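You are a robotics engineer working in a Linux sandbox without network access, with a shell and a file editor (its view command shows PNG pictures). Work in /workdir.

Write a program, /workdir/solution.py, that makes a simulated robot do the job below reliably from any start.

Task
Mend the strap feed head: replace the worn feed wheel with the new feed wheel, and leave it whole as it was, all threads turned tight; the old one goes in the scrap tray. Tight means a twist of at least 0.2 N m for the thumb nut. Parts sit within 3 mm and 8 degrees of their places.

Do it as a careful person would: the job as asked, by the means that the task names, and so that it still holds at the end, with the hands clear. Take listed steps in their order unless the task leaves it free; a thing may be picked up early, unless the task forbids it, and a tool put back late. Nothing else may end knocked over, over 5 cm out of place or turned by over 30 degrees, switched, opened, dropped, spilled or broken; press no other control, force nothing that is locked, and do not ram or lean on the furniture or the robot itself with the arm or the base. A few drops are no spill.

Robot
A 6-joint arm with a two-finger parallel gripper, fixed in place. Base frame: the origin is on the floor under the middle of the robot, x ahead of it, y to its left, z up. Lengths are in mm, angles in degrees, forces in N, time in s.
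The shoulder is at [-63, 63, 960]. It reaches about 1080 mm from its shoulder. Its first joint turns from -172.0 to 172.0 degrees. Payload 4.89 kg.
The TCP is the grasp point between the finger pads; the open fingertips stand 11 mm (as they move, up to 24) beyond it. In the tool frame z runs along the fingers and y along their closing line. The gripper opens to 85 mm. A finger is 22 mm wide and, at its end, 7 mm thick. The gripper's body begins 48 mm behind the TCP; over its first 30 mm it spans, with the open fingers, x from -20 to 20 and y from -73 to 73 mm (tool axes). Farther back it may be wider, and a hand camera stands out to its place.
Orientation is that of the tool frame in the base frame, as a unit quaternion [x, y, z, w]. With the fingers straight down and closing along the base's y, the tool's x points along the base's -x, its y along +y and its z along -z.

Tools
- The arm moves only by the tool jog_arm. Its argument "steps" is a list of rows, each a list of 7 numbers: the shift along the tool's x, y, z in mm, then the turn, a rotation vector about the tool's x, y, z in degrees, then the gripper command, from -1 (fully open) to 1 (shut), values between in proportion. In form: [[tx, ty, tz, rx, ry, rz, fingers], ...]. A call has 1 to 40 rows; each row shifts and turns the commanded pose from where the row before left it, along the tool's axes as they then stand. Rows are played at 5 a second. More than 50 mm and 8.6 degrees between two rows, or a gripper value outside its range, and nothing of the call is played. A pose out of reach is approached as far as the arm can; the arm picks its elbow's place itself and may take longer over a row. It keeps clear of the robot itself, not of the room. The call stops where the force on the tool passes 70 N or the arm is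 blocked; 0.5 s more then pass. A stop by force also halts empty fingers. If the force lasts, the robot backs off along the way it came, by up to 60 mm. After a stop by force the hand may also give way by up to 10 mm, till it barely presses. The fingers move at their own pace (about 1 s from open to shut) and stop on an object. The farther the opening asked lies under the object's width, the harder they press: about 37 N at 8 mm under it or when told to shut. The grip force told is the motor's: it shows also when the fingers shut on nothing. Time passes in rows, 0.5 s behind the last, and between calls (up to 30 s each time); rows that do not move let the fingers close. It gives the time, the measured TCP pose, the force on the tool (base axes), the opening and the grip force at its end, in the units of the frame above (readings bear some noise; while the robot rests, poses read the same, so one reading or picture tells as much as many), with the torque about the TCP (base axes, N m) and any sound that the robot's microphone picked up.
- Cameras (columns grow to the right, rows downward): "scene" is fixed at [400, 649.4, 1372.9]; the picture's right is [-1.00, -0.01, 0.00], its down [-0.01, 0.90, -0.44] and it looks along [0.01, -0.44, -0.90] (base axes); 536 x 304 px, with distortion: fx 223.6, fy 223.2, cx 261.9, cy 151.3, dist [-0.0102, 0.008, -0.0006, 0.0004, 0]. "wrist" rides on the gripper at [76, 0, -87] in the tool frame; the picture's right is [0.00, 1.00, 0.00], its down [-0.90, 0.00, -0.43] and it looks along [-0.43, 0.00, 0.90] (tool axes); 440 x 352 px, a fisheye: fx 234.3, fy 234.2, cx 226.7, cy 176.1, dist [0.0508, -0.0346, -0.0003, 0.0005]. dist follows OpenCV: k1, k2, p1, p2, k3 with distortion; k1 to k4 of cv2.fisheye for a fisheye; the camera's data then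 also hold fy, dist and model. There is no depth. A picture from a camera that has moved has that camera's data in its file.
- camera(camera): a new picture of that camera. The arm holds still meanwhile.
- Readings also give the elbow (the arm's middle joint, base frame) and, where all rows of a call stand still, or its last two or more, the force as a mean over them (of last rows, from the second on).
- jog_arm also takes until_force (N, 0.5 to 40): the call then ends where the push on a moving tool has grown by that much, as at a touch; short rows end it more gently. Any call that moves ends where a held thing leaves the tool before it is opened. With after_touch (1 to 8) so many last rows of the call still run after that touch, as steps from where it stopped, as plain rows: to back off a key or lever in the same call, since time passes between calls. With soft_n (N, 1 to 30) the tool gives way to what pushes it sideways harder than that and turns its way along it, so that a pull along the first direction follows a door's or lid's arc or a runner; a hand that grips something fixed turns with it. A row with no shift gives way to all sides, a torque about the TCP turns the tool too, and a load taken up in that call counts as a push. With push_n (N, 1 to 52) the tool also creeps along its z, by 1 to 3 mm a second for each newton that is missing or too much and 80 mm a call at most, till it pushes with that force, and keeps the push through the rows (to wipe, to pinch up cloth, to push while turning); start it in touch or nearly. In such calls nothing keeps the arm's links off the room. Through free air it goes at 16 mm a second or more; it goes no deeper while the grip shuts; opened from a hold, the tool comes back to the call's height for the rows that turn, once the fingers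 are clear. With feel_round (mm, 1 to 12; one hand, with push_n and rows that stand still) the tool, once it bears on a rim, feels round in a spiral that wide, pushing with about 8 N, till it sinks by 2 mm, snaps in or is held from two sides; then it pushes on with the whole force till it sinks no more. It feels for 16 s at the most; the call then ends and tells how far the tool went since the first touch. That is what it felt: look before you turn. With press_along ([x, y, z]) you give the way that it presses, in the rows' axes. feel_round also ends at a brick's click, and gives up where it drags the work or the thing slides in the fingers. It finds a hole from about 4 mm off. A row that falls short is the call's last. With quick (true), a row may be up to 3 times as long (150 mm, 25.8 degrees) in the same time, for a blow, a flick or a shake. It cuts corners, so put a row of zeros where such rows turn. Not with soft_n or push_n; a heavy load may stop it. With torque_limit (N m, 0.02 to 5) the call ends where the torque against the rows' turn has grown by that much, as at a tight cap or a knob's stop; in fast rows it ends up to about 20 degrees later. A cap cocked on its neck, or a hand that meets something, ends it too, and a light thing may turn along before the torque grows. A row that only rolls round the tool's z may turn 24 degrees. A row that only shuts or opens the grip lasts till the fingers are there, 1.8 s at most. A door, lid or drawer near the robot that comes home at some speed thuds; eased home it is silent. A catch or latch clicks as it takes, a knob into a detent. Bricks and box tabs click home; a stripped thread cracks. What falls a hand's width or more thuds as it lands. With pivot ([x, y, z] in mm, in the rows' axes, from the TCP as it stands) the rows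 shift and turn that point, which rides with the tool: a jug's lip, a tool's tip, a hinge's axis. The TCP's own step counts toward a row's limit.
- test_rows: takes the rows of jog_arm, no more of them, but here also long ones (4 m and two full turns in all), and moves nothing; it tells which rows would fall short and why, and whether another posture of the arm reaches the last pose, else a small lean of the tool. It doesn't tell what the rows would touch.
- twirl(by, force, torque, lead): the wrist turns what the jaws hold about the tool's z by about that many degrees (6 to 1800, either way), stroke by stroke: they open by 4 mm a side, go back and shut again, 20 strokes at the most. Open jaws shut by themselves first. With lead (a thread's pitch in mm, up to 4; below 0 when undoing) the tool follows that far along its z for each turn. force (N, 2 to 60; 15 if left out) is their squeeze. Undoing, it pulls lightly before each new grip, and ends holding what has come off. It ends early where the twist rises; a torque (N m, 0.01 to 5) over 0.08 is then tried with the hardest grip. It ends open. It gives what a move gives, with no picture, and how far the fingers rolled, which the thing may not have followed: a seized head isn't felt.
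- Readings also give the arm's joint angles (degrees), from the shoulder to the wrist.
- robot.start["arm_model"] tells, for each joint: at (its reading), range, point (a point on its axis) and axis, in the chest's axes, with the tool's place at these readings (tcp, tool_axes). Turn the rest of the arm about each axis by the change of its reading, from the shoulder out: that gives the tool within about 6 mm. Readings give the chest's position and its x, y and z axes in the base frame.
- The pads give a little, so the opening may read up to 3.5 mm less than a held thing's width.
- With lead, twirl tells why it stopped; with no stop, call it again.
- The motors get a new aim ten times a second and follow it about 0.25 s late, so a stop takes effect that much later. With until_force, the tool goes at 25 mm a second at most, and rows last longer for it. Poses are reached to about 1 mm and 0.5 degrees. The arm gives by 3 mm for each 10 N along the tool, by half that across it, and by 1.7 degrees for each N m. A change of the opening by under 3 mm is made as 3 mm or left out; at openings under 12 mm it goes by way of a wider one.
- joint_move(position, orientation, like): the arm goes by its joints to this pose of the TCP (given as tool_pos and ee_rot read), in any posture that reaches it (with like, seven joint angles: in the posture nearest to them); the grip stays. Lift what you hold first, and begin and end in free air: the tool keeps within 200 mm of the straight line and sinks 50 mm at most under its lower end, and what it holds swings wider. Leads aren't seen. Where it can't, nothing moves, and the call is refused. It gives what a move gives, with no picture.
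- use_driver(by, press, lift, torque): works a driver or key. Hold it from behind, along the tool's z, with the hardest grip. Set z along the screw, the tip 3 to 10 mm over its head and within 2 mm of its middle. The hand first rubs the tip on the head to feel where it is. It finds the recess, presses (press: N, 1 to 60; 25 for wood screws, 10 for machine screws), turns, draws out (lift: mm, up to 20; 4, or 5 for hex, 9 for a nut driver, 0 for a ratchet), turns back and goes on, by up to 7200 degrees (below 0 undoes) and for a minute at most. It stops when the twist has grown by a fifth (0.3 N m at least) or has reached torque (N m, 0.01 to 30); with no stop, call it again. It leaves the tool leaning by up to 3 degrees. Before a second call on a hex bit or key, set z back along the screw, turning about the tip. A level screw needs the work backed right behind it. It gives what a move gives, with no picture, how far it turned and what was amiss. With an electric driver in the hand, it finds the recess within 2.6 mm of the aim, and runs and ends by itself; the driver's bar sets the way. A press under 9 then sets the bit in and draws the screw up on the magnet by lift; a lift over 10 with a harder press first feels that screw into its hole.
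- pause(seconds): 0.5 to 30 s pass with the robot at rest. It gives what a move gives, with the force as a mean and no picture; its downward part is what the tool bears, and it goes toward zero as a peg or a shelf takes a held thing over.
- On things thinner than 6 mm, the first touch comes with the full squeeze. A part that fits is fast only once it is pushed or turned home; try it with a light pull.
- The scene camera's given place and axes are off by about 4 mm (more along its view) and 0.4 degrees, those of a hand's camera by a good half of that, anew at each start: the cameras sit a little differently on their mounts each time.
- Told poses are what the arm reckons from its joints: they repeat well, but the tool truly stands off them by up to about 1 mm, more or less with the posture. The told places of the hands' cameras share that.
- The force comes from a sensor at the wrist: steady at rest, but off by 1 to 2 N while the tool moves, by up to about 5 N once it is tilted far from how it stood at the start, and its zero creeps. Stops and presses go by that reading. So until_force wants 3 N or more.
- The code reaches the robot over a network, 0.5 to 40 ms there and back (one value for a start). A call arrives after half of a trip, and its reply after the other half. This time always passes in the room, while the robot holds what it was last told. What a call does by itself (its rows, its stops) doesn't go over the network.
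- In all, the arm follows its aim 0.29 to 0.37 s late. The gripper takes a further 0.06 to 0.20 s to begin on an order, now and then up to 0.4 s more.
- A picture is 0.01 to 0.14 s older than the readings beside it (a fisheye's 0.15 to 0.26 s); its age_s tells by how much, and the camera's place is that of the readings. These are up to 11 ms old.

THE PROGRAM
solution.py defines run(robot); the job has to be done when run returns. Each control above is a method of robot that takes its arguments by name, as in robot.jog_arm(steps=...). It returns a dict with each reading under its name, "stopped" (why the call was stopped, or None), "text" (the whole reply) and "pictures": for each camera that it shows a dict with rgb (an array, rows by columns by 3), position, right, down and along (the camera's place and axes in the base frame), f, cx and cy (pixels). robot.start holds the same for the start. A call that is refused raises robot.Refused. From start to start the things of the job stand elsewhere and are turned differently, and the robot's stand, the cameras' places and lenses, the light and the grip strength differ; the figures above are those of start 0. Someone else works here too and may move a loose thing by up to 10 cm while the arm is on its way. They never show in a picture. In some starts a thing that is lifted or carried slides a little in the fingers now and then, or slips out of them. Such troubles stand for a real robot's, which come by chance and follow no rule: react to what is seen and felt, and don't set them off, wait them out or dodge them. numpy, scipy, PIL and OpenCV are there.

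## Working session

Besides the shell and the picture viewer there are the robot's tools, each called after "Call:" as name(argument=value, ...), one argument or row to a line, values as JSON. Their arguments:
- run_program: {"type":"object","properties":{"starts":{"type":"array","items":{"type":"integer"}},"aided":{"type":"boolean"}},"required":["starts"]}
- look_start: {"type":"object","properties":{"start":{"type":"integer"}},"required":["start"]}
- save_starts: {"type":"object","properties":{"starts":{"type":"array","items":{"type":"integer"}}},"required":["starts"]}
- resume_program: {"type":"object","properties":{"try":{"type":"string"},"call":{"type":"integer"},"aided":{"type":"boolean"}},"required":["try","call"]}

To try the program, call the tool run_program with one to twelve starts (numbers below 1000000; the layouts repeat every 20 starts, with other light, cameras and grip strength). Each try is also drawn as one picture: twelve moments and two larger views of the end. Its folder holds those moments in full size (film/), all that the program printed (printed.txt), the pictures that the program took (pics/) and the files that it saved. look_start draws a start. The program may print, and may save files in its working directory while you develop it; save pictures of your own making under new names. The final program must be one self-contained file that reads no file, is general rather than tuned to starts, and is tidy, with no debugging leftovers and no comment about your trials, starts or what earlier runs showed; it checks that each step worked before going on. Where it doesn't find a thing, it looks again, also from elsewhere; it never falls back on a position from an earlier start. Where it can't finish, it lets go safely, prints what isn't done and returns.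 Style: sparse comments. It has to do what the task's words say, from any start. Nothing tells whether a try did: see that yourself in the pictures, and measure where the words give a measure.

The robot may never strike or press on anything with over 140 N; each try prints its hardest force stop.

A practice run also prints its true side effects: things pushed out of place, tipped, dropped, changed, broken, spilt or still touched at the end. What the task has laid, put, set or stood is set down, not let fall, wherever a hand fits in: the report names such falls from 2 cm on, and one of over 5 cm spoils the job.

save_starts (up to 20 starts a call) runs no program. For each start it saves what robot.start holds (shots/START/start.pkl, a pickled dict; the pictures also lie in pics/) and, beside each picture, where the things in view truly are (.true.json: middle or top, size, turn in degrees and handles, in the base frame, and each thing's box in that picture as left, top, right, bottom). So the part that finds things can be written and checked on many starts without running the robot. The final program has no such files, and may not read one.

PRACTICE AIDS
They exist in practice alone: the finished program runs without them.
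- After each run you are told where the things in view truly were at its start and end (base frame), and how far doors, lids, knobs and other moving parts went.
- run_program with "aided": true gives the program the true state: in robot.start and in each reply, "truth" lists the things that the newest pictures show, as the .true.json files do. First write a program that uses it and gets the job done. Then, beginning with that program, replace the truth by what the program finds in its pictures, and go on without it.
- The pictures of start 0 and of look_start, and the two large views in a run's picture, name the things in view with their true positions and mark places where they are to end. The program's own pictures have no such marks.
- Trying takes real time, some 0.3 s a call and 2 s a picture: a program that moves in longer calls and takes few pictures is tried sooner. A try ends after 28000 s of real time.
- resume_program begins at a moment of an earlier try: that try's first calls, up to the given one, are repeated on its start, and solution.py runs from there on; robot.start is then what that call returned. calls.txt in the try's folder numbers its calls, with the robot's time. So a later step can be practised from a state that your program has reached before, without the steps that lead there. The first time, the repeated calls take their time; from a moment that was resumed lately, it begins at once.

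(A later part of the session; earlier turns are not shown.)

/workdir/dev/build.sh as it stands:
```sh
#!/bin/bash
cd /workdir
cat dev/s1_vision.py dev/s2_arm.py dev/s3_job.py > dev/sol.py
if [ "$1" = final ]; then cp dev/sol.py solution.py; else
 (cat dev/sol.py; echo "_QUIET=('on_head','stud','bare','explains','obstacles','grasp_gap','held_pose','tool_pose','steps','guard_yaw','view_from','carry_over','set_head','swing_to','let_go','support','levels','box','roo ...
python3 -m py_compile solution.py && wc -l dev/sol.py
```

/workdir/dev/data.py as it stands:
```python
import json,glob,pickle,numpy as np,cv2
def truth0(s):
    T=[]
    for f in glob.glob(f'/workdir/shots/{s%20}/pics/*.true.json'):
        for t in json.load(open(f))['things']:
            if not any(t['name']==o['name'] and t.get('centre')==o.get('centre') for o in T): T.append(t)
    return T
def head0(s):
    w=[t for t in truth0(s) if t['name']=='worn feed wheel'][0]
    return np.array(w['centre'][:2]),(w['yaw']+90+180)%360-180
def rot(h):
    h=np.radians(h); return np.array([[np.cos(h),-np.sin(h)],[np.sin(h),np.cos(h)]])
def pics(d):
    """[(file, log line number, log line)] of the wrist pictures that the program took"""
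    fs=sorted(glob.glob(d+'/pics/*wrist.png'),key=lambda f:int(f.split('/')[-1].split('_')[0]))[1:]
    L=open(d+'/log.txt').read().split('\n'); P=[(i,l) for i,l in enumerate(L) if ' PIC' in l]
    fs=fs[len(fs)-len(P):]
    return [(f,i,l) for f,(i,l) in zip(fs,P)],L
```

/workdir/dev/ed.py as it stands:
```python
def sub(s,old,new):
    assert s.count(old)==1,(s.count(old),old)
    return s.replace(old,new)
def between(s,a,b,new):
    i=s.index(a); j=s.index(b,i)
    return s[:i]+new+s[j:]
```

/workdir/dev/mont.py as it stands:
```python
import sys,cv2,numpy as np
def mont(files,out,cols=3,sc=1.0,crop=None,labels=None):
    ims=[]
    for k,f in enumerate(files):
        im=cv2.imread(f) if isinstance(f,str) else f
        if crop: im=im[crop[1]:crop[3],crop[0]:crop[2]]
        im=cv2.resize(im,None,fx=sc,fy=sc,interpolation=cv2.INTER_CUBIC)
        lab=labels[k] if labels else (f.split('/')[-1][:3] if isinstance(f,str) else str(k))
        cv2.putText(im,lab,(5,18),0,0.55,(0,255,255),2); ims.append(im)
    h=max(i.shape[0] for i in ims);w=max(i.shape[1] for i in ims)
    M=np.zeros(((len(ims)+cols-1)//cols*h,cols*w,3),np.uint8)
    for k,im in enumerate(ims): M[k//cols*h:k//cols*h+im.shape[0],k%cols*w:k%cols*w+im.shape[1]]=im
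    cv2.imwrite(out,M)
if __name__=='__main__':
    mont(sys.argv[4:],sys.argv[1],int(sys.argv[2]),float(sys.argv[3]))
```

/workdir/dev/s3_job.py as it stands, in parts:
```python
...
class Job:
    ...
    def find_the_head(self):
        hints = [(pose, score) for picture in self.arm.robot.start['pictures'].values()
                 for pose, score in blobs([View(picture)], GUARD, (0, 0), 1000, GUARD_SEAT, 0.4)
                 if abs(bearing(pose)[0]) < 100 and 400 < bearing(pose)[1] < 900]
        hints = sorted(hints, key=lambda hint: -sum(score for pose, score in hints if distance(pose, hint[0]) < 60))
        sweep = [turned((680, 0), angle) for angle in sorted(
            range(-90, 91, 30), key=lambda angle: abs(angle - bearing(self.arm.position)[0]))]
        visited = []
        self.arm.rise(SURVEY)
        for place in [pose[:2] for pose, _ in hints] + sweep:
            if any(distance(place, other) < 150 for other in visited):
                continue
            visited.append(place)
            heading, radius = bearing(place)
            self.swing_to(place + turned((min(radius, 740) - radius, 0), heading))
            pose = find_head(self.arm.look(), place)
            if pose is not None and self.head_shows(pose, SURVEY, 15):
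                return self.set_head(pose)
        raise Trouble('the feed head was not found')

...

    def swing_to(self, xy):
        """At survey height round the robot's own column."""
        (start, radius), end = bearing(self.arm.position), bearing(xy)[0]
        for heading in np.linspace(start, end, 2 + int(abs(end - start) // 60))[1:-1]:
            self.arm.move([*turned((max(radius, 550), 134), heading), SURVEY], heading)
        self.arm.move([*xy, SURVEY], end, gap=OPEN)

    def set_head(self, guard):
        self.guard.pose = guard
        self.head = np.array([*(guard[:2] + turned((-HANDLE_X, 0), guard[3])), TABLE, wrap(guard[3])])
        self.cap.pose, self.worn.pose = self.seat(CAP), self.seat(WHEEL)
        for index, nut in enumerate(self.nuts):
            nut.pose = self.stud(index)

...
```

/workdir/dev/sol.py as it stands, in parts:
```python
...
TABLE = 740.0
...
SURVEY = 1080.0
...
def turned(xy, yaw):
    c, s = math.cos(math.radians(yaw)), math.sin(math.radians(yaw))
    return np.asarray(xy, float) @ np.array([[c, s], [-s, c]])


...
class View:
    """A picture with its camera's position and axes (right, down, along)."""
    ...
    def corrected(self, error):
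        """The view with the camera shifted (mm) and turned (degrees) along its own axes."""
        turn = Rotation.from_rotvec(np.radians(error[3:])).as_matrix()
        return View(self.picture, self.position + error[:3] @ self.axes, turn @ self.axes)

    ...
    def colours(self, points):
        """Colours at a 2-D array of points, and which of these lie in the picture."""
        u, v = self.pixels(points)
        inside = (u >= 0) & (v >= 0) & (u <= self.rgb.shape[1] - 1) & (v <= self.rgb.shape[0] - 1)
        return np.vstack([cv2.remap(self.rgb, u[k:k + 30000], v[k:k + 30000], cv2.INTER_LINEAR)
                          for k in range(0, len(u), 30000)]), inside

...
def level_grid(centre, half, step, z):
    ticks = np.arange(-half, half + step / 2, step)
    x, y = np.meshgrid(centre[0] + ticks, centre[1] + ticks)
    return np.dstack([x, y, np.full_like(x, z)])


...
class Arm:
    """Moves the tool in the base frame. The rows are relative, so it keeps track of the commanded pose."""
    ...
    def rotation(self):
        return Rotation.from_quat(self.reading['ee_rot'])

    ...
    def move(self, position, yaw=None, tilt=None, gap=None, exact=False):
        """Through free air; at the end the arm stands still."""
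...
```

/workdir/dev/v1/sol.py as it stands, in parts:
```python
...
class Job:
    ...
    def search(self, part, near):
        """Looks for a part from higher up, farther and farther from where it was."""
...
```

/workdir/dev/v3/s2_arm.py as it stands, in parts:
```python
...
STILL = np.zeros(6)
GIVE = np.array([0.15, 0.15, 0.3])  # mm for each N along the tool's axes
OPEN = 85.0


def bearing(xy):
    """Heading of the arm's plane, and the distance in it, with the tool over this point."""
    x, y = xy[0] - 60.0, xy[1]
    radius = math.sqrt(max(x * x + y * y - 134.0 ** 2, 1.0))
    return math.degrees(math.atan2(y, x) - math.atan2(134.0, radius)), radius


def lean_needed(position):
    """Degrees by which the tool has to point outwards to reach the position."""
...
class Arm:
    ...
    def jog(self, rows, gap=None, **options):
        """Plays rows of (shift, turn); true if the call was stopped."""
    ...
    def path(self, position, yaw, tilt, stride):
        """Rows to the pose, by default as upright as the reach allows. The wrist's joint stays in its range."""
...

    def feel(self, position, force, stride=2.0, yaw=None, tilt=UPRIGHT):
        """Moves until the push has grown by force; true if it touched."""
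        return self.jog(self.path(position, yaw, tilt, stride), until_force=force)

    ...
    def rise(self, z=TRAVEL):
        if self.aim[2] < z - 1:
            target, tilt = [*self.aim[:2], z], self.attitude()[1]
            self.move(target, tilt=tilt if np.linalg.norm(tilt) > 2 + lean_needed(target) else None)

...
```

View /workdir/dev/a.png

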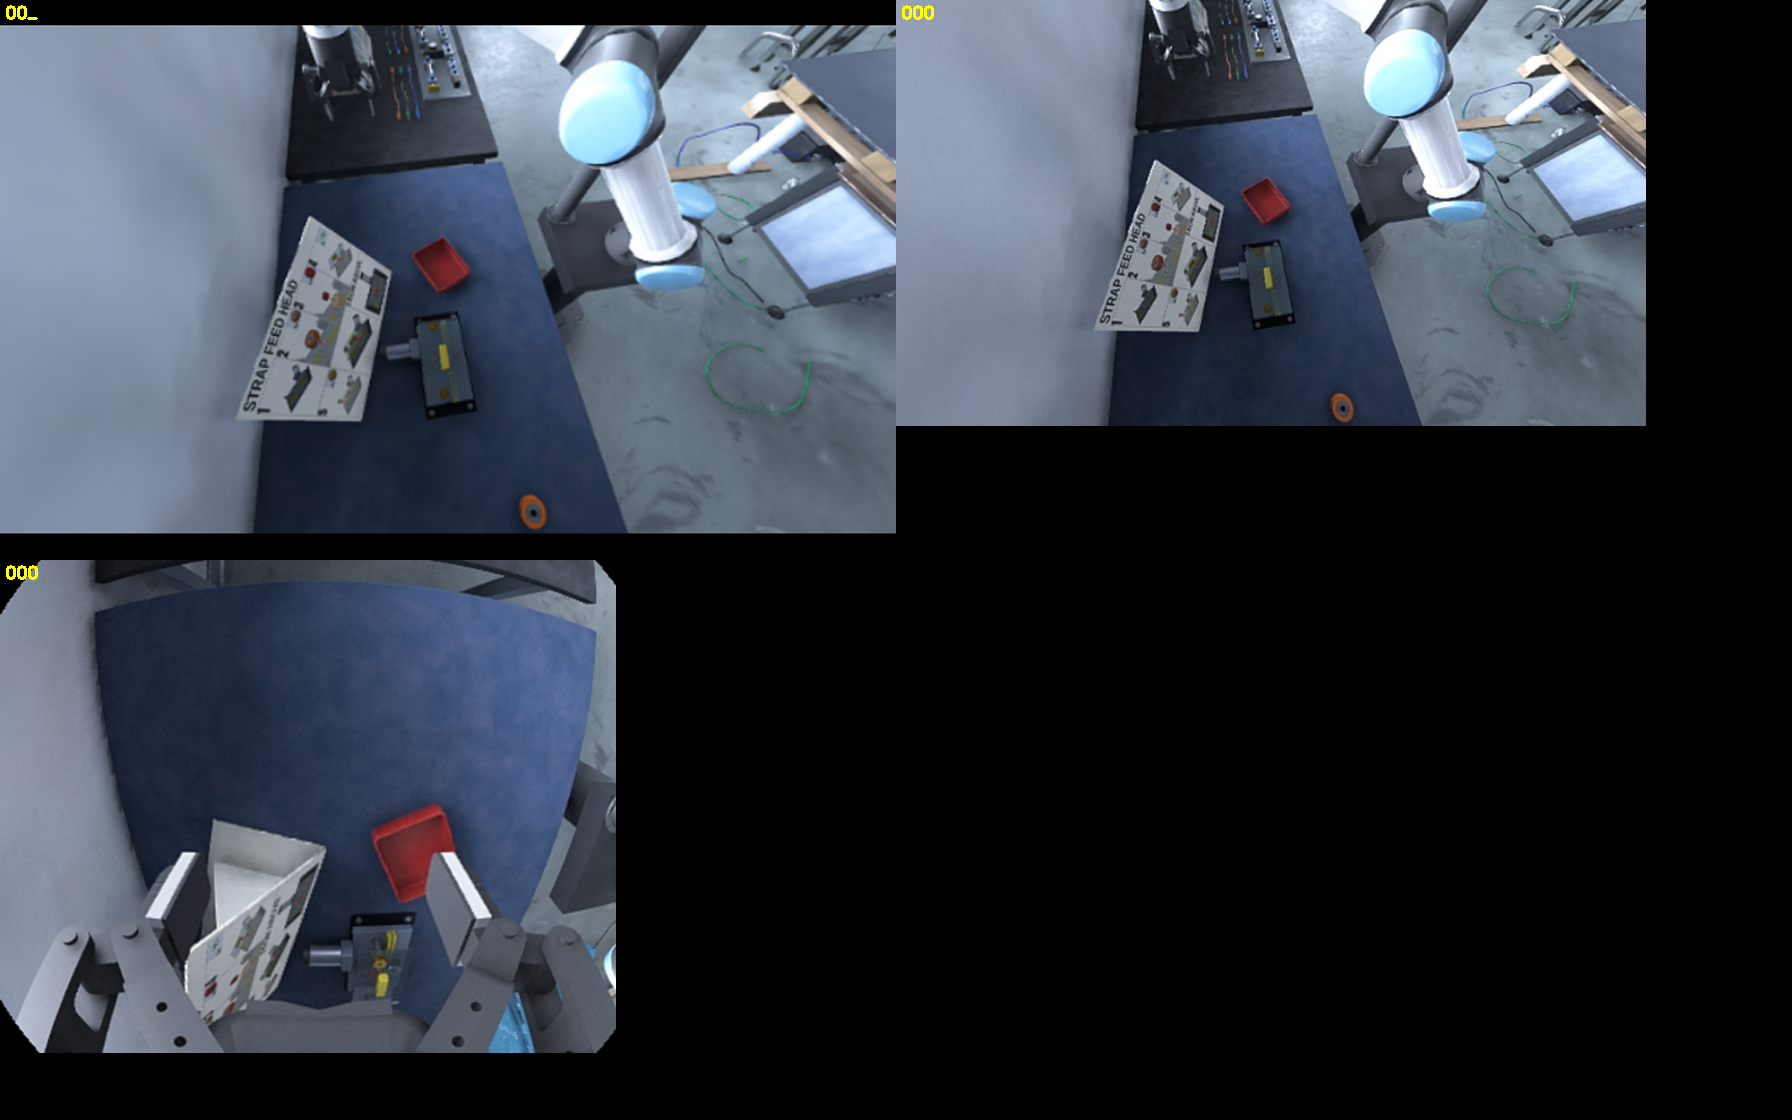

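```bash
cd /workdir; cat > dev/h.py <<'E'
def run(robot):
    arm=Arm(robot)
    print(robot.start['arm_model'])
    for name,d in dict(px=(1,0,0),mx=(-1,0,0),py=(0,1,0),my=(0,-1,0),up=(0,0,1),down=(0,0,-1),inward=(.5,.86,0),dxd=(.7,0,-.7)).items():
        for L in (10,45):
            rows=[[*arm.rotation.inv().apply(np.array(d)*L),0,0,0,-1]]*3
            print(name,L,robot.test_rows(steps=[list(map(float,r)) for r in rows])['text'][:260].replace('\n',' | '))
    for k in range(4):
        try: arm.move([300,-629,1080],-81); print('ok',arm.position,arm.reading['joint angles']); break
        except Trouble as t: print(t,arm.position,arm.reading['joint angles'],[x for x in arm.reading['text'].split('\n') if 'reach' in x])
E
dev/build.sh dev/h.py
```

```text
1323 dev/sol.py
```

Call:
run_program(
  starts=[109],
  aided=true,
)

```text
start 109: the program ran to its end; ended at 3 s after 20 calls; force stops 0; side effects: none; picture: runs/037_start109/film.png
truly, at the start (base frame, mm): feed wheel middle [653.0, -472.0, 750.0], turned 149.0 degrees; guard middle [300.0, -615.0, 816.0], turned 180.0 degrees; shaft cap middle [300.0, -629.0, 791.0], turned 180.0 degrees; thumb nut middle [382.0, -629.0, 817.0], turned 180.0 degrees; thumb nut middle [218.0, -629.0, 817.0], turned 180.0 degrees; worn feed wheel middle [300.0, -629.0, 773.0], turned 180.0 degrees; scrap tray top [16.0, -575.0, 744.0], turned -155.0 degrees
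truly, at the end (base frame, mm): feed wheel middle [653.0, -472.0, 750.0], turned 149.0 degrees; guard middle [300.0, -615.0, 816.0], turned 180.0 degrees; shaft cap middle [300.0, -629.0, 791.0], turned 180.0 degrees; thumb nut middle [382.0, -629.0, 817.0], turned 180.0 degrees; thumb nut middle [218.0, -629.0, 817.0], turned 180.0 degrees; worn feed wheel middle [300.0, -629.0, 773.0], turned 180.0 degrees; scrap tray top [16.0, -575.0, 744.0], turned -155.0 degrees
d (1 is at the shoulder); short by 35.0 mm and 0.0 degrees; no clear posture reaches the last pose from here)
down 10 would fall short: row 2, 3 (row 2: the arm would meet the robot's body; short by 6.0 mm and 0.0 degrees; no clear posture reaches the last pose from here; it does with the tool turned by [0.0, 30.0, 0.0] degrees about the base axes)
down 45 would fall short: row 1, 2, 3 (row 1: the arm would meet the robot's body; short by 31.0 mm and 0.0 degrees; no clear posture reaches the last pose from here; it does with the tool turned by [0.0, 15.0, 0.0] degrees about the base axes)
inward 10 would fall short: row 1, 2, 3 (row 1: the arm would meet the robot's body; short by 7.0 mm and 0.0 degrees; no clear posture reaches the last pose from here; it does with the tool turned by [0.0, 30.0, 0.0] degrees about the base axes)
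inward 45 would fall short: row 1, 2, 3 (row 1: the arm would meet the robot's body; short by 42.0 mm and 0.0 degrees; no clear posture reaches the last pose from here; it does with the tool turned by [21.0, 21.0, 0.0] degrees about the base axes)
dxd 10 would fall short: row 2, 3 (row 2: the arm would meet the robot's body; short by 7.0 mm and 0.0 degrees; no clear posture reaches the last pose from here; it does with the tool turned by [0.0, 15.0, 0.0] degrees about the base axes)
dxd 45 would fall short: row 1, 2, 3 (row 1: the arm would meet the robot's body; short by 32.0 mm and 0.0 degrees; another posture of the arm reaches the last pose)
the arm was stopped on its way: out of reach [-208.5 -743.1 1116.8] [-119.6, 44.6, 0.0, 31.2, 75.8, 90.0, -118.5] ["out of reach, approached as far as the arm can: row 1 (row 1: the arm would meet the robot's body; short by 30.0 mm and 5.0 degrees)"]
the arm was stopped on its way: out of reach [-208.5 -743.1 1116.8] [-119.6, 44.6, 0.0, 31.2, 75.8, 90.0, -118.5] ["out of reach, approached as far as the arm can: row 1 (row 1: the arm would meet the robot's body; short by 37.0 mm and 6.0 degrees)"]
the arm was stopped on its way: out of reach [-208.5 -743.1 1116.8] [-119.6, 44.6, 0.0, 31.2, 75.8, 90.0, -118.5] ["out of reach, approached as far as the arm can: row 1 (row 1: the arm would meet the robot's body; short by 37.0 mm and 6.0 degrees)"]
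the arm was stopped on its way: out of reach [-208.5 -743.1 1116.8] [-119.6, 44.6, 0.0, 31.2, 75.8, 90.0, -118.5] ["out of reach, approached as far as the arm can: row 1 (row 1: the arm would meet the robot's body; short by 37.0 mm and 6.0 degrees)"]
```

```bash
cd /workdir; cut -c1-900 runs/037_start109/printed.txt | head -1; sed -n 2,12p runs/037_start109/printed.txt | cut -c1-260
```

```text
{'at': [-120.06, 45.83, 0.0, 28.98, 74.83, 90.0, -120.04], 'range': [[-170.0, 170.0], [-95.0, 112.0], [0.0, 0.0], [2.0, 164.0], [-66.0, 273.0], [-170.0, 170.0], [-175.0, 175.0]], 'point': [[60.0, 0.0, 0.0], [179.4, -69.1, 0.0], [179.4, -69.1, 0.0], [-86.6, -267.3, 296.1], [-276.1, -594.8, 398.8], [-166.2, -658.4, 398.8], [-216.3, -745.0, 298.9]], 'axis': [[0.0, 0.0, 1.0], [0.8655, -0.5009, 0.0], [0.0, 0.0, 0.0], [0.8655, -0.5009, 0.0], [-0.8655, 0.5009, 0.0], [0.5009, 0.8655, -0.0004], [-0.0001, -0.0004, -1.0]], 'slides': [False, False, False, False, False, False, False], 'tcp': [-216.3, -745.0, 156.8], 'tool_axes': [[-1.0, 0.0004, 0.0001], [0.0004, 1.0, -0.0004], [-0.0001, -0.0004, -1.0]]}
px 10 every row is in reach
px 45 every row is in reach
mx 10 every row is in reach
mx 45 would fall short: row 2, 3 (row 2: joint 3 at its end (1 is at the shoulder); short by 9.0 mm and 0.0 degrees; no clear posture reaches the last pose from here)
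py 10 would fall short: row 1, 2, 3 (row 1: the arm would meet the robot's body; short by 7.0 mm and 0.0 degrees; no clear posture reaches the last pose from here)
py 45 would fall short: row 1, 2, 3 (row 1: the arm would meet the robot's body; short by 42.0 mm and 0.0 degrees; no clear posture reaches the last pose from here)
my 10 every row is in reach
my 45 would fall short: row 1, 2, 3 (row 1: joint 3 at its end (1 is at the shoulder); short by 12.0 mm and 0.0 degrees; no clear posture reaches the last pose from here)
up 10 every row is in reach
up 45 would fall short: row 2, 3 (row 2: joint 3 at its end (1 is at the shoulder); short by 35.0 mm and 0.0 degrees; no clear posture reaches the last pose from here)
down 10 would fall short: row 2, 3 (row 2: the arm would meet the robot's body; short by 6.0 mm and 0.0 degrees; no clear posture reaches the last pose from here; it does with the tool turned by [0.0, 30.0, 0.0] degrees about the base axes)
```

```bash
cd /workdir; cat > dev/p4.py <<'E'
import sys; sys.path.insert(0,'dev')
from ed import *
s=open('dev/s2_arm.py').read()
s=sub(s,'''OPEN = 85.0


def bearing(xy):
    """Heading of the arm's plane, and the distance in it, with the tool over this point."""
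    x, y = xy[0] - 60.0, xy[1]
    radius = math.sqrt(max(x * x + y * y - 134.0 ** 2, 1.0))
    return math.degrees(math.atan2(y, x) - math.atan2(134.0, radius)), radius
''','''OPEN = 85.0
FIRST_AXIS = np.array([60.0, 0.0])
WRIST_OFFSET = 134.0  # of the tool from the arm's plane


def bearing(xy):
    """Heading of the arm's plane, and the distance in it, with the tool over this point."""
    x, y = xy[:2] - FIRST_AXIS
    radius = math.sqrt(max(x * x + y * y - WRIST_OFFSET ** 2, 1.0))
    return math.degrees(math.atan2(y, x) - math.atan2(WRIST_OFFSET, radius)), radius
''')
s=sub(s,'''    def feel(self, position''','''    def swing(self, heading):
        """Turns the first joint alone, so that the arm keeps its distance from its own stand."""
        angle = heading - bearing(self.aim)[0]
        count, offset = 1 + int(abs(angle) / 3), self.aim[:2] - FIRST_AXIS
        row = self.aim_rotation.inv().apply([[*(turned(offset, angle / count) - offset), 0], [0, 0, angle / count]])
        self.jog([row.ravel()] * count + [STILL])

    def feel(self, position''')
open('dev/s2_arm.py','w').write(s)
s=open('dev/s3_job.py').read()
s=between(s,"    def swing_to(self, xy):","    def set_head","")
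s=sub(s,"""            self.swing_to(place + turned((min(radius, 740) - radius, 0), heading))
""","""            self.arm.swing(heading)
            self.arm.move([*(place + turned((min(radius, 740) - radius, 0), heading)), SURVEY], heading, gap=OPEN)
""")
open('dev/s3_job.py','w').write(s)
E
python3 dev/p4.py; cat > dev/h.py <<'E'
import re
def run(robot):
    arm=Arm(robot); arm.swing(-90); print(arm.position,arm.reading['joint angles'])
    def probe(sign):
        offset=arm.aim[:2]-FIRST_AXIS
        row=arm.aim_rotation.inv().apply([[*(turned(offset,sign*1.5)-offset),0],[0,0,sign*1.5]]).ravel()
        t=robot.test_rows(steps=[[*map(float,row),-1.0]]*40)['text']; m=re.search(r'\(row (\d+): ([a-z 0-9]*)',t)
        return (bearing(arm.aim)[0]+sign*1.5*int(m.group(1)),m.group(2)[:22]) if m else 'free'
    for z in (1080,880,800):
        for r in (640,540,440,340,280) if z<1000 else (760,640,540,440,340,280):
            if z<850 and r>500: continue
            try:
                arm.rise(); arm.move([*(FIRST_AXIS+turned((r,134),-90)),max(z,880)],-90); arm.move([*(FIRST_AXIS+turned((r,134),-90)),z],-90); print(z,r,probe(-1))
            except Trouble as t: print(z,r,t)
E
dev/build.sh dev/h.py
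```

```text
1326 dev/sol.py
```

Call:
run_program(
  starts=[109],
  aided=true,
)

```text
start 109: the program ran to its end; ended at 43 s after 45 calls; force stops 0; side effects: none; picture: runs/038_start109/film.png
truly, at the start (base frame, mm): feed wheel middle [653.0, -472.0, 750.0], turned 149.0 degrees; guard middle [300.0, -615.0, 816.0], turned 180.0 degrees; shaft cap middle [300.0, -629.0, 791.0], turned 180.0 degrees; thumb nut middle [382.0, -629.0, 817.0], turned 180.0 degrees; thumb nut middle [218.0, -629.0, 817.0], turned 180.0 degrees; worn feed wheel middle [300.0, -629.0, 773.0], turned 180.0 degrees; scrap tray top [16.0, -575.0, 744.0], turned -155.0 degrees
truly, at the end (base frame, mm): feed wheel middle [653.0, -472.0, 750.0], turned 149.0 degrees; guard middle [300.0, -615.0, 816.0], turned 180.0 degrees; thumb nut middle [382.0, -629.0, 817.0], turned 180.0 degrees; thumb nut middle [218.0, -629.0, 817.0], turned 180.0 degrees; worn feed wheel middle [300.0, -629.0, 773.0], turned 180.0 degrees; scrap tray top [16.0, -575.0, 744.0], turned -155.0 degrees; scrap tray middle [16.0, -575.0, 757.0], turned -155.0 degrees
[ 193.7 -783.  1117. ] [-90.0, 45.7, 0.0, 29.1, 74.9, 90.1, -120.0]
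1080 760 (-117.00753966715452, 'the arm would meet the')
1080 640 (-109.51342902758196, 'the arm would meet the')
1080 540 (-115.50795604250015, 'the arm would meet the')
1080 440 (-114.03906935485028, 'the arm would meet the')
1080 340 (-108.01684772039685, 'the arm would meet the')
1080 280 (-110.98976996137394, 'the arm would meet the')
880 640 (-112.51119037347272, 'the arm would meet the')
880 540 (-111.0079575158239, 'the arm would meet the')
880 440 (-115.52928960628923, 'the arm would meet the')
880 340 (-108.0, 'the arm would meet the')
880 280 (-111.01534258702156, 'the arm would meet the')
800 440 (-113.97070330545354, 'the arm would meet the')
800 340 (-106.49157315512286, 'the arm would meet the')
800 280 (-111.0, 'the arm would meet the')
```

```bash
cd /workdir; cat > dev/t16.py <<'E'
import sys,glob,pickle
sys.path.insert(0,'dev')
from sol import *
from data import *
from mont import mont
def load(f):
    j=json.load(open(f[:-3]+'json')); j['rgb']=cv2.imread(f)[...,::-1]; return View(j)
d='runs/028_start71'; head,err=pickle.load(open(d+'/cal.pkl','rb'))
P,L=pics(d)
ims=[];lab=[]
fs=[P[k][0] for k in (4,5,6)]
for z in (4,22):
  for f in fs:
    v=load(f).corrected(err)
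    g=level_grid((-15,90),70,0.3,TABLE+z); g[...,:2]=head[:2]+turned(g[...,:2],head[3])
    im=np.uint8(np.clip(v.colours(g)[0][...,::-1]**0.7*255,0,255)).copy()
    for k in range(-80,56,20): c=int((k+85)/0.3); cv2.line(im,(c,0),(c,480),(0,255,0) if k else (0,0,255),1)
    for k in range(20,161,20): c=int((k-20)/0.3); cv2.line(im,(0,c),(480,c),(0,255,0) if k!=100 else (0,0,255),1)
    ims.append(im); lab.append('z%d'%z)
mont(ims,'dev/b.png',3,0.9,labels=lab)
E
python3 dev/t16.py
```

```text
(no output)
```

View /workdir/dev/b.png

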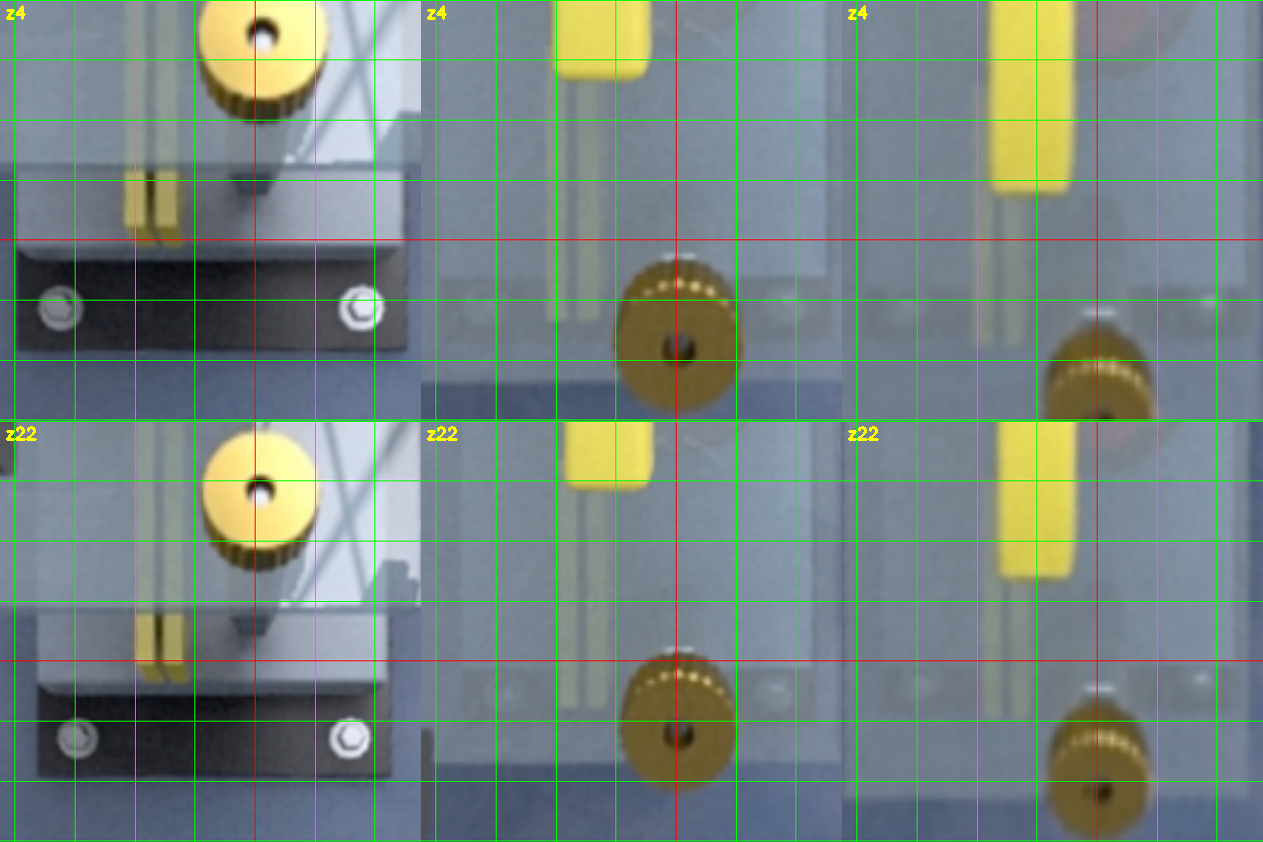

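```bash
cd /workdir; wc -l dev/s*.py; cat dev/build.sh; cat dev/s2_arm.py
```

```text
   349 dev/s1_vision.py
   175 dev/s2_arm.py
   802 dev/s3_job.py
    11 dev/slips.py
  1326 dev/sol.py
    31 dev/summ.py
  2694 total
#!/bin/bash
cd /workdir
cat dev/s1_vision.py dev/s2_arm.py dev/s3_job.py > dev/sol.py
if [ "$1" = final ]; then cp dev/sol.py solution.py; else
 (cat dev/sol.py; echo "_QUIET=('on_head','stud','bare','explains','obstacles','grasp_gap','held_pose','tool_pose','steps','guard_yaw','view_from','carry_over','set_head','swing_to','let_go','support','levels','box','room','colour_test','lookouts','approachable','within_reach','highest_near','seat','resembles','faded')"; cat dev/dbg.py $1) > solution.py; fi
python3 -m py_compile solution.py && wc -l dev/sol.py


# ---------------------------------------------------------------- arm

DOWN = Rotation.from_quat([0, 1, 0, 0])
UPRIGHT = np.zeros(3)
STILL = np.zeros(6)
GIVE = np.array([0.15, 0.15, 0.3])  # mm for each N along the tool's axes
OPEN = 85.0
FIRST_AXIS = np.array([60.0, 0.0])
WRIST_OFFSET = 134.0  # of the tool from the arm's plane


def bearing(xy):
    """Heading of the arm's plane, and the distance in it, with the tool over this point."""
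    x, y = xy[:2] - FIRST_AXIS
    radius = math.sqrt(max(x * x + y * y - WRIST_OFFSET ** 2, 1.0))
    return math.degrees(math.atan2(y, x) - math.atan2(WRIST_OFFSET, radius)), radius


def lean_needed(position):
    """Degrees by which the tool has to point outwards to reach the position."""
    radius = bearing(position)[1]
    for lean in range(50):
        c, s = math.cos(math.radians(lean)), math.sin(math.radians(lean))
        if math.hypot(radius - 242 * s - 100 * c, position[2] - 960 + 242 * c - 100 * s) < 803:
            return float(lean)
    raise Trouble('a place is out of reach')


def leaning(angle, towards):
    """The tilt, as a rotation vector, at which the fingers point towards a heading."""
    return np.array([*turned((0, -angle), towards), 0])


def hand_frame(yaw, tilt):
    """Axes of the hand: x away from its camera, y along the closing line, z up the fingers."""
    return Rotation.from_rotvec(np.radians(tilt)) * Rotation.from_rotvec([0, 0, math.radians(yaw)])


def rolls(angle, sink=0.0, most=24.0):
    """Rows that roll the tool clockwise (seen from above) and lower it."""
    count = max(1, math.ceil(abs(angle) / most))
    return [np.array([0, 0, sink, 0, 0, angle]) / count] * count


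class Arm:
    """Moves the tool in the base frame. The rows are relative, so it keeps track of the commanded pose."""

    def __init__(self, robot):
        self.robot, self.reading = robot, robot.start
        self.asked_gap = min(self.gap, OPEN)
        self.held_width = None
        camera = View(robot.start['pictures']['wrist'])
        self.camera_mount = camera.axes @ (camera.position - self.position)
        self.camera_error = np.zeros(6)
        self.resync()

    @property
    def position(self):
        return np.array(self.reading['tool_pos'], float)

    @property
    def rotation(self):
        return Rotation.from_quat(self.reading['ee_rot'])

    @property
    def force(self):
        return np.array(self.reading['ft_force'], float)

    @property
    def gap(self):
        return self.reading['finger_gap']

    @property
    def spin(self):
        return self.reading['joint angles'][-1]

    def resync(self):
        self.aim_rotation = self.rotation
        self.aim = self.position - self.rotation.apply(GIVE * self.rotation.inv().apply(self.force))
        self.samples = 1

    def attitude(self, rotation=None):
        """Yaw, unwrapped by the wrist's joint, and tilt from the vertical."""
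        rotation = self.aim_rotation if rotation is None else rotation
        axis = np.cross([0, 0, -1], rotation.apply([0, 0, 1]))
        tilt = np.degrees(axis / np.sinc(math.asin(min(np.linalg.norm(axis), 1.0)) / math.pi))
        level = Rotation.from_rotvec(np.radians(-tilt)) * rotation * DOWN.inv()
        rough = self.reading['joint angles'][0] - self.spin
        return rough + wrap(math.degrees(level.as_rotvec()[2]) - rough), tilt

    def jog(self, rows, gap=None, **options):
        """Plays rows of (shift, turn); true if the call was stopped."""
        self.asked_gap = self.asked_gap if gap is None else gap
        fingers = float(np.clip(1 - 2 * self.asked_gap / OPEN, -1, 1))
        for first in range(0, len(rows), 40):
            steps = [[*map(float, row), fingers] for row in rows[first:first + 40]]
            self.reading = self.robot.jog_arm(steps=steps, **options)
            for step in steps:
                self.aim = self.aim + self.aim_rotation.apply(step[:3])
                self.aim_rotation = self.aim_rotation * Rotation.from_rotvec(np.radians(step[3:6]))
            stopped = bool(self.reading['stopped']) or 'out of reach' in self.reading['text']
            if stopped or {'push_n', 'pivot'} & set(options) or np.linalg.norm(self.aim - self.position) > 8:
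                self.resync()
            if self.held_width and self.gap < self.held_width - 6:
                self.held_width = None
                raise Lost()
            if stopped:
                return True
        return False

    def set_gap(self, gap):
        self.jog([STILL], gap)

    def twirl(self, angle, torque):
        """Screws in what is between the fingers and opens them; true if the twist rose to the torque."""
        self.held_width = None
        self.reading = self.robot.twirl(by=angle, force=20, torque=torque, lead=THREAD_PITCH)
        self.asked_gap = self.gap
        self.resync()
        return 'rose to the torque' in self.reading['text']

    def path(self, position, yaw, tilt, stride):
        """Rows to the pose, by default as upright as the reach allows. The wrist's joint stays in its range."""
        position = np.array(position, float)
        heading = bearing(position)[0]
        yaw_now, tilt_now = self.attitude()
        yaw = yaw_now if yaw is None else heading - np.clip(wrap(heading - yaw), -172, 172)
        tilt = leaning(lean_needed(position), heading) if tilt is None else tilt
        count = max(1, math.ceil(np.linalg.norm(position - self.aim) / stride),
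                    math.ceil(np.linalg.norm(tilt - tilt_now) / 4))
        spare = 8 * count - np.linalg.norm(tilt - tilt_now)
        start_yaw = yaw - np.clip(yaw - yaw_now, -spare, spare)
        rows = rolls(yaw_now - start_yaw) if abs(start_yaw - yaw_now) > 1e-6 else []
        turns = [hand_frame(start_yaw + t * (yaw - start_yaw), tilt_now + t * (tilt - tilt_now)) * DOWN
                 for t in np.linspace(0, 1, count + 1)]
        return rows + [np.r_[a.inv().apply((position - self.aim) / count), np.degrees((a.inv() * b).as_rotvec())]
                       for a, b in zip(turns, turns[1:])]

    def move(self, position, yaw=None, tilt=None, gap=None, exact=False):
        """Through free air; at the end the arm stands still."""
        for _ in range(3):
            if self.jog(self.path(position, yaw, tilt, 25 if self.held_width else 40) + [STILL], gap):
                raise Trouble('the arm was stopped on its way: %s' % (self.reading['stopped'] or 'out of reach'))
            self.samples = min(self.samples + 1, 4)
            self.aim = self.aim + (self.position - self.aim) / self.samples
            self.aim_rotation = self.aim_rotation * Rotation.from_rotvec(
                (self.aim_rotation.inv() * self.rotation).as_rotvec() / self.samples)
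            if not exact or np.linalg.norm(self.position - position) < 0.9:
                return

    def swing(self, heading):
        """Turns the first joint alone, so that the arm keeps its distance from its own stand."""
        angle = heading - bearing(self.aim)[0]
        count, offset = 1 + int(abs(angle) / 3), self.aim[:2] - FIRST_AXIS
        row = self.aim_rotation.inv().apply([[*(turned(offset, angle / count) - offset), 0], [0, 0, angle / count]])
        self.jog([row.ravel()] * count + [STILL])

    def feel(self, position, force, stride=2.0, yaw=None, tilt=UPRIGHT):
        """Moves until the push has grown by force; true if it touched."""
        return self.jog(self.path(position, yaw, tilt, stride), until_force=force)

    def lower(self, z, force, stride=2.0, tilt=UPRIGHT):
        return self.feel([*self.aim[:2], z], force, stride, tilt=tilt)

    def rise(self, z=TRAVEL):
        if self.aim[2] < z - 1:
            target, tilt = [*self.aim[:2], z], self.attitude()[1]
            self.move(target, tilt=tilt if np.linalg.norm(tilt) > 2 + lean_needed(target) else None)

    def look(self):
        view = View(self.robot.camera(camera='wrist')['pictures']['wrist'])
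        view.position = self.position + self.camera_mount @ view.axes
        return view.corrected(self.camera_error)
```

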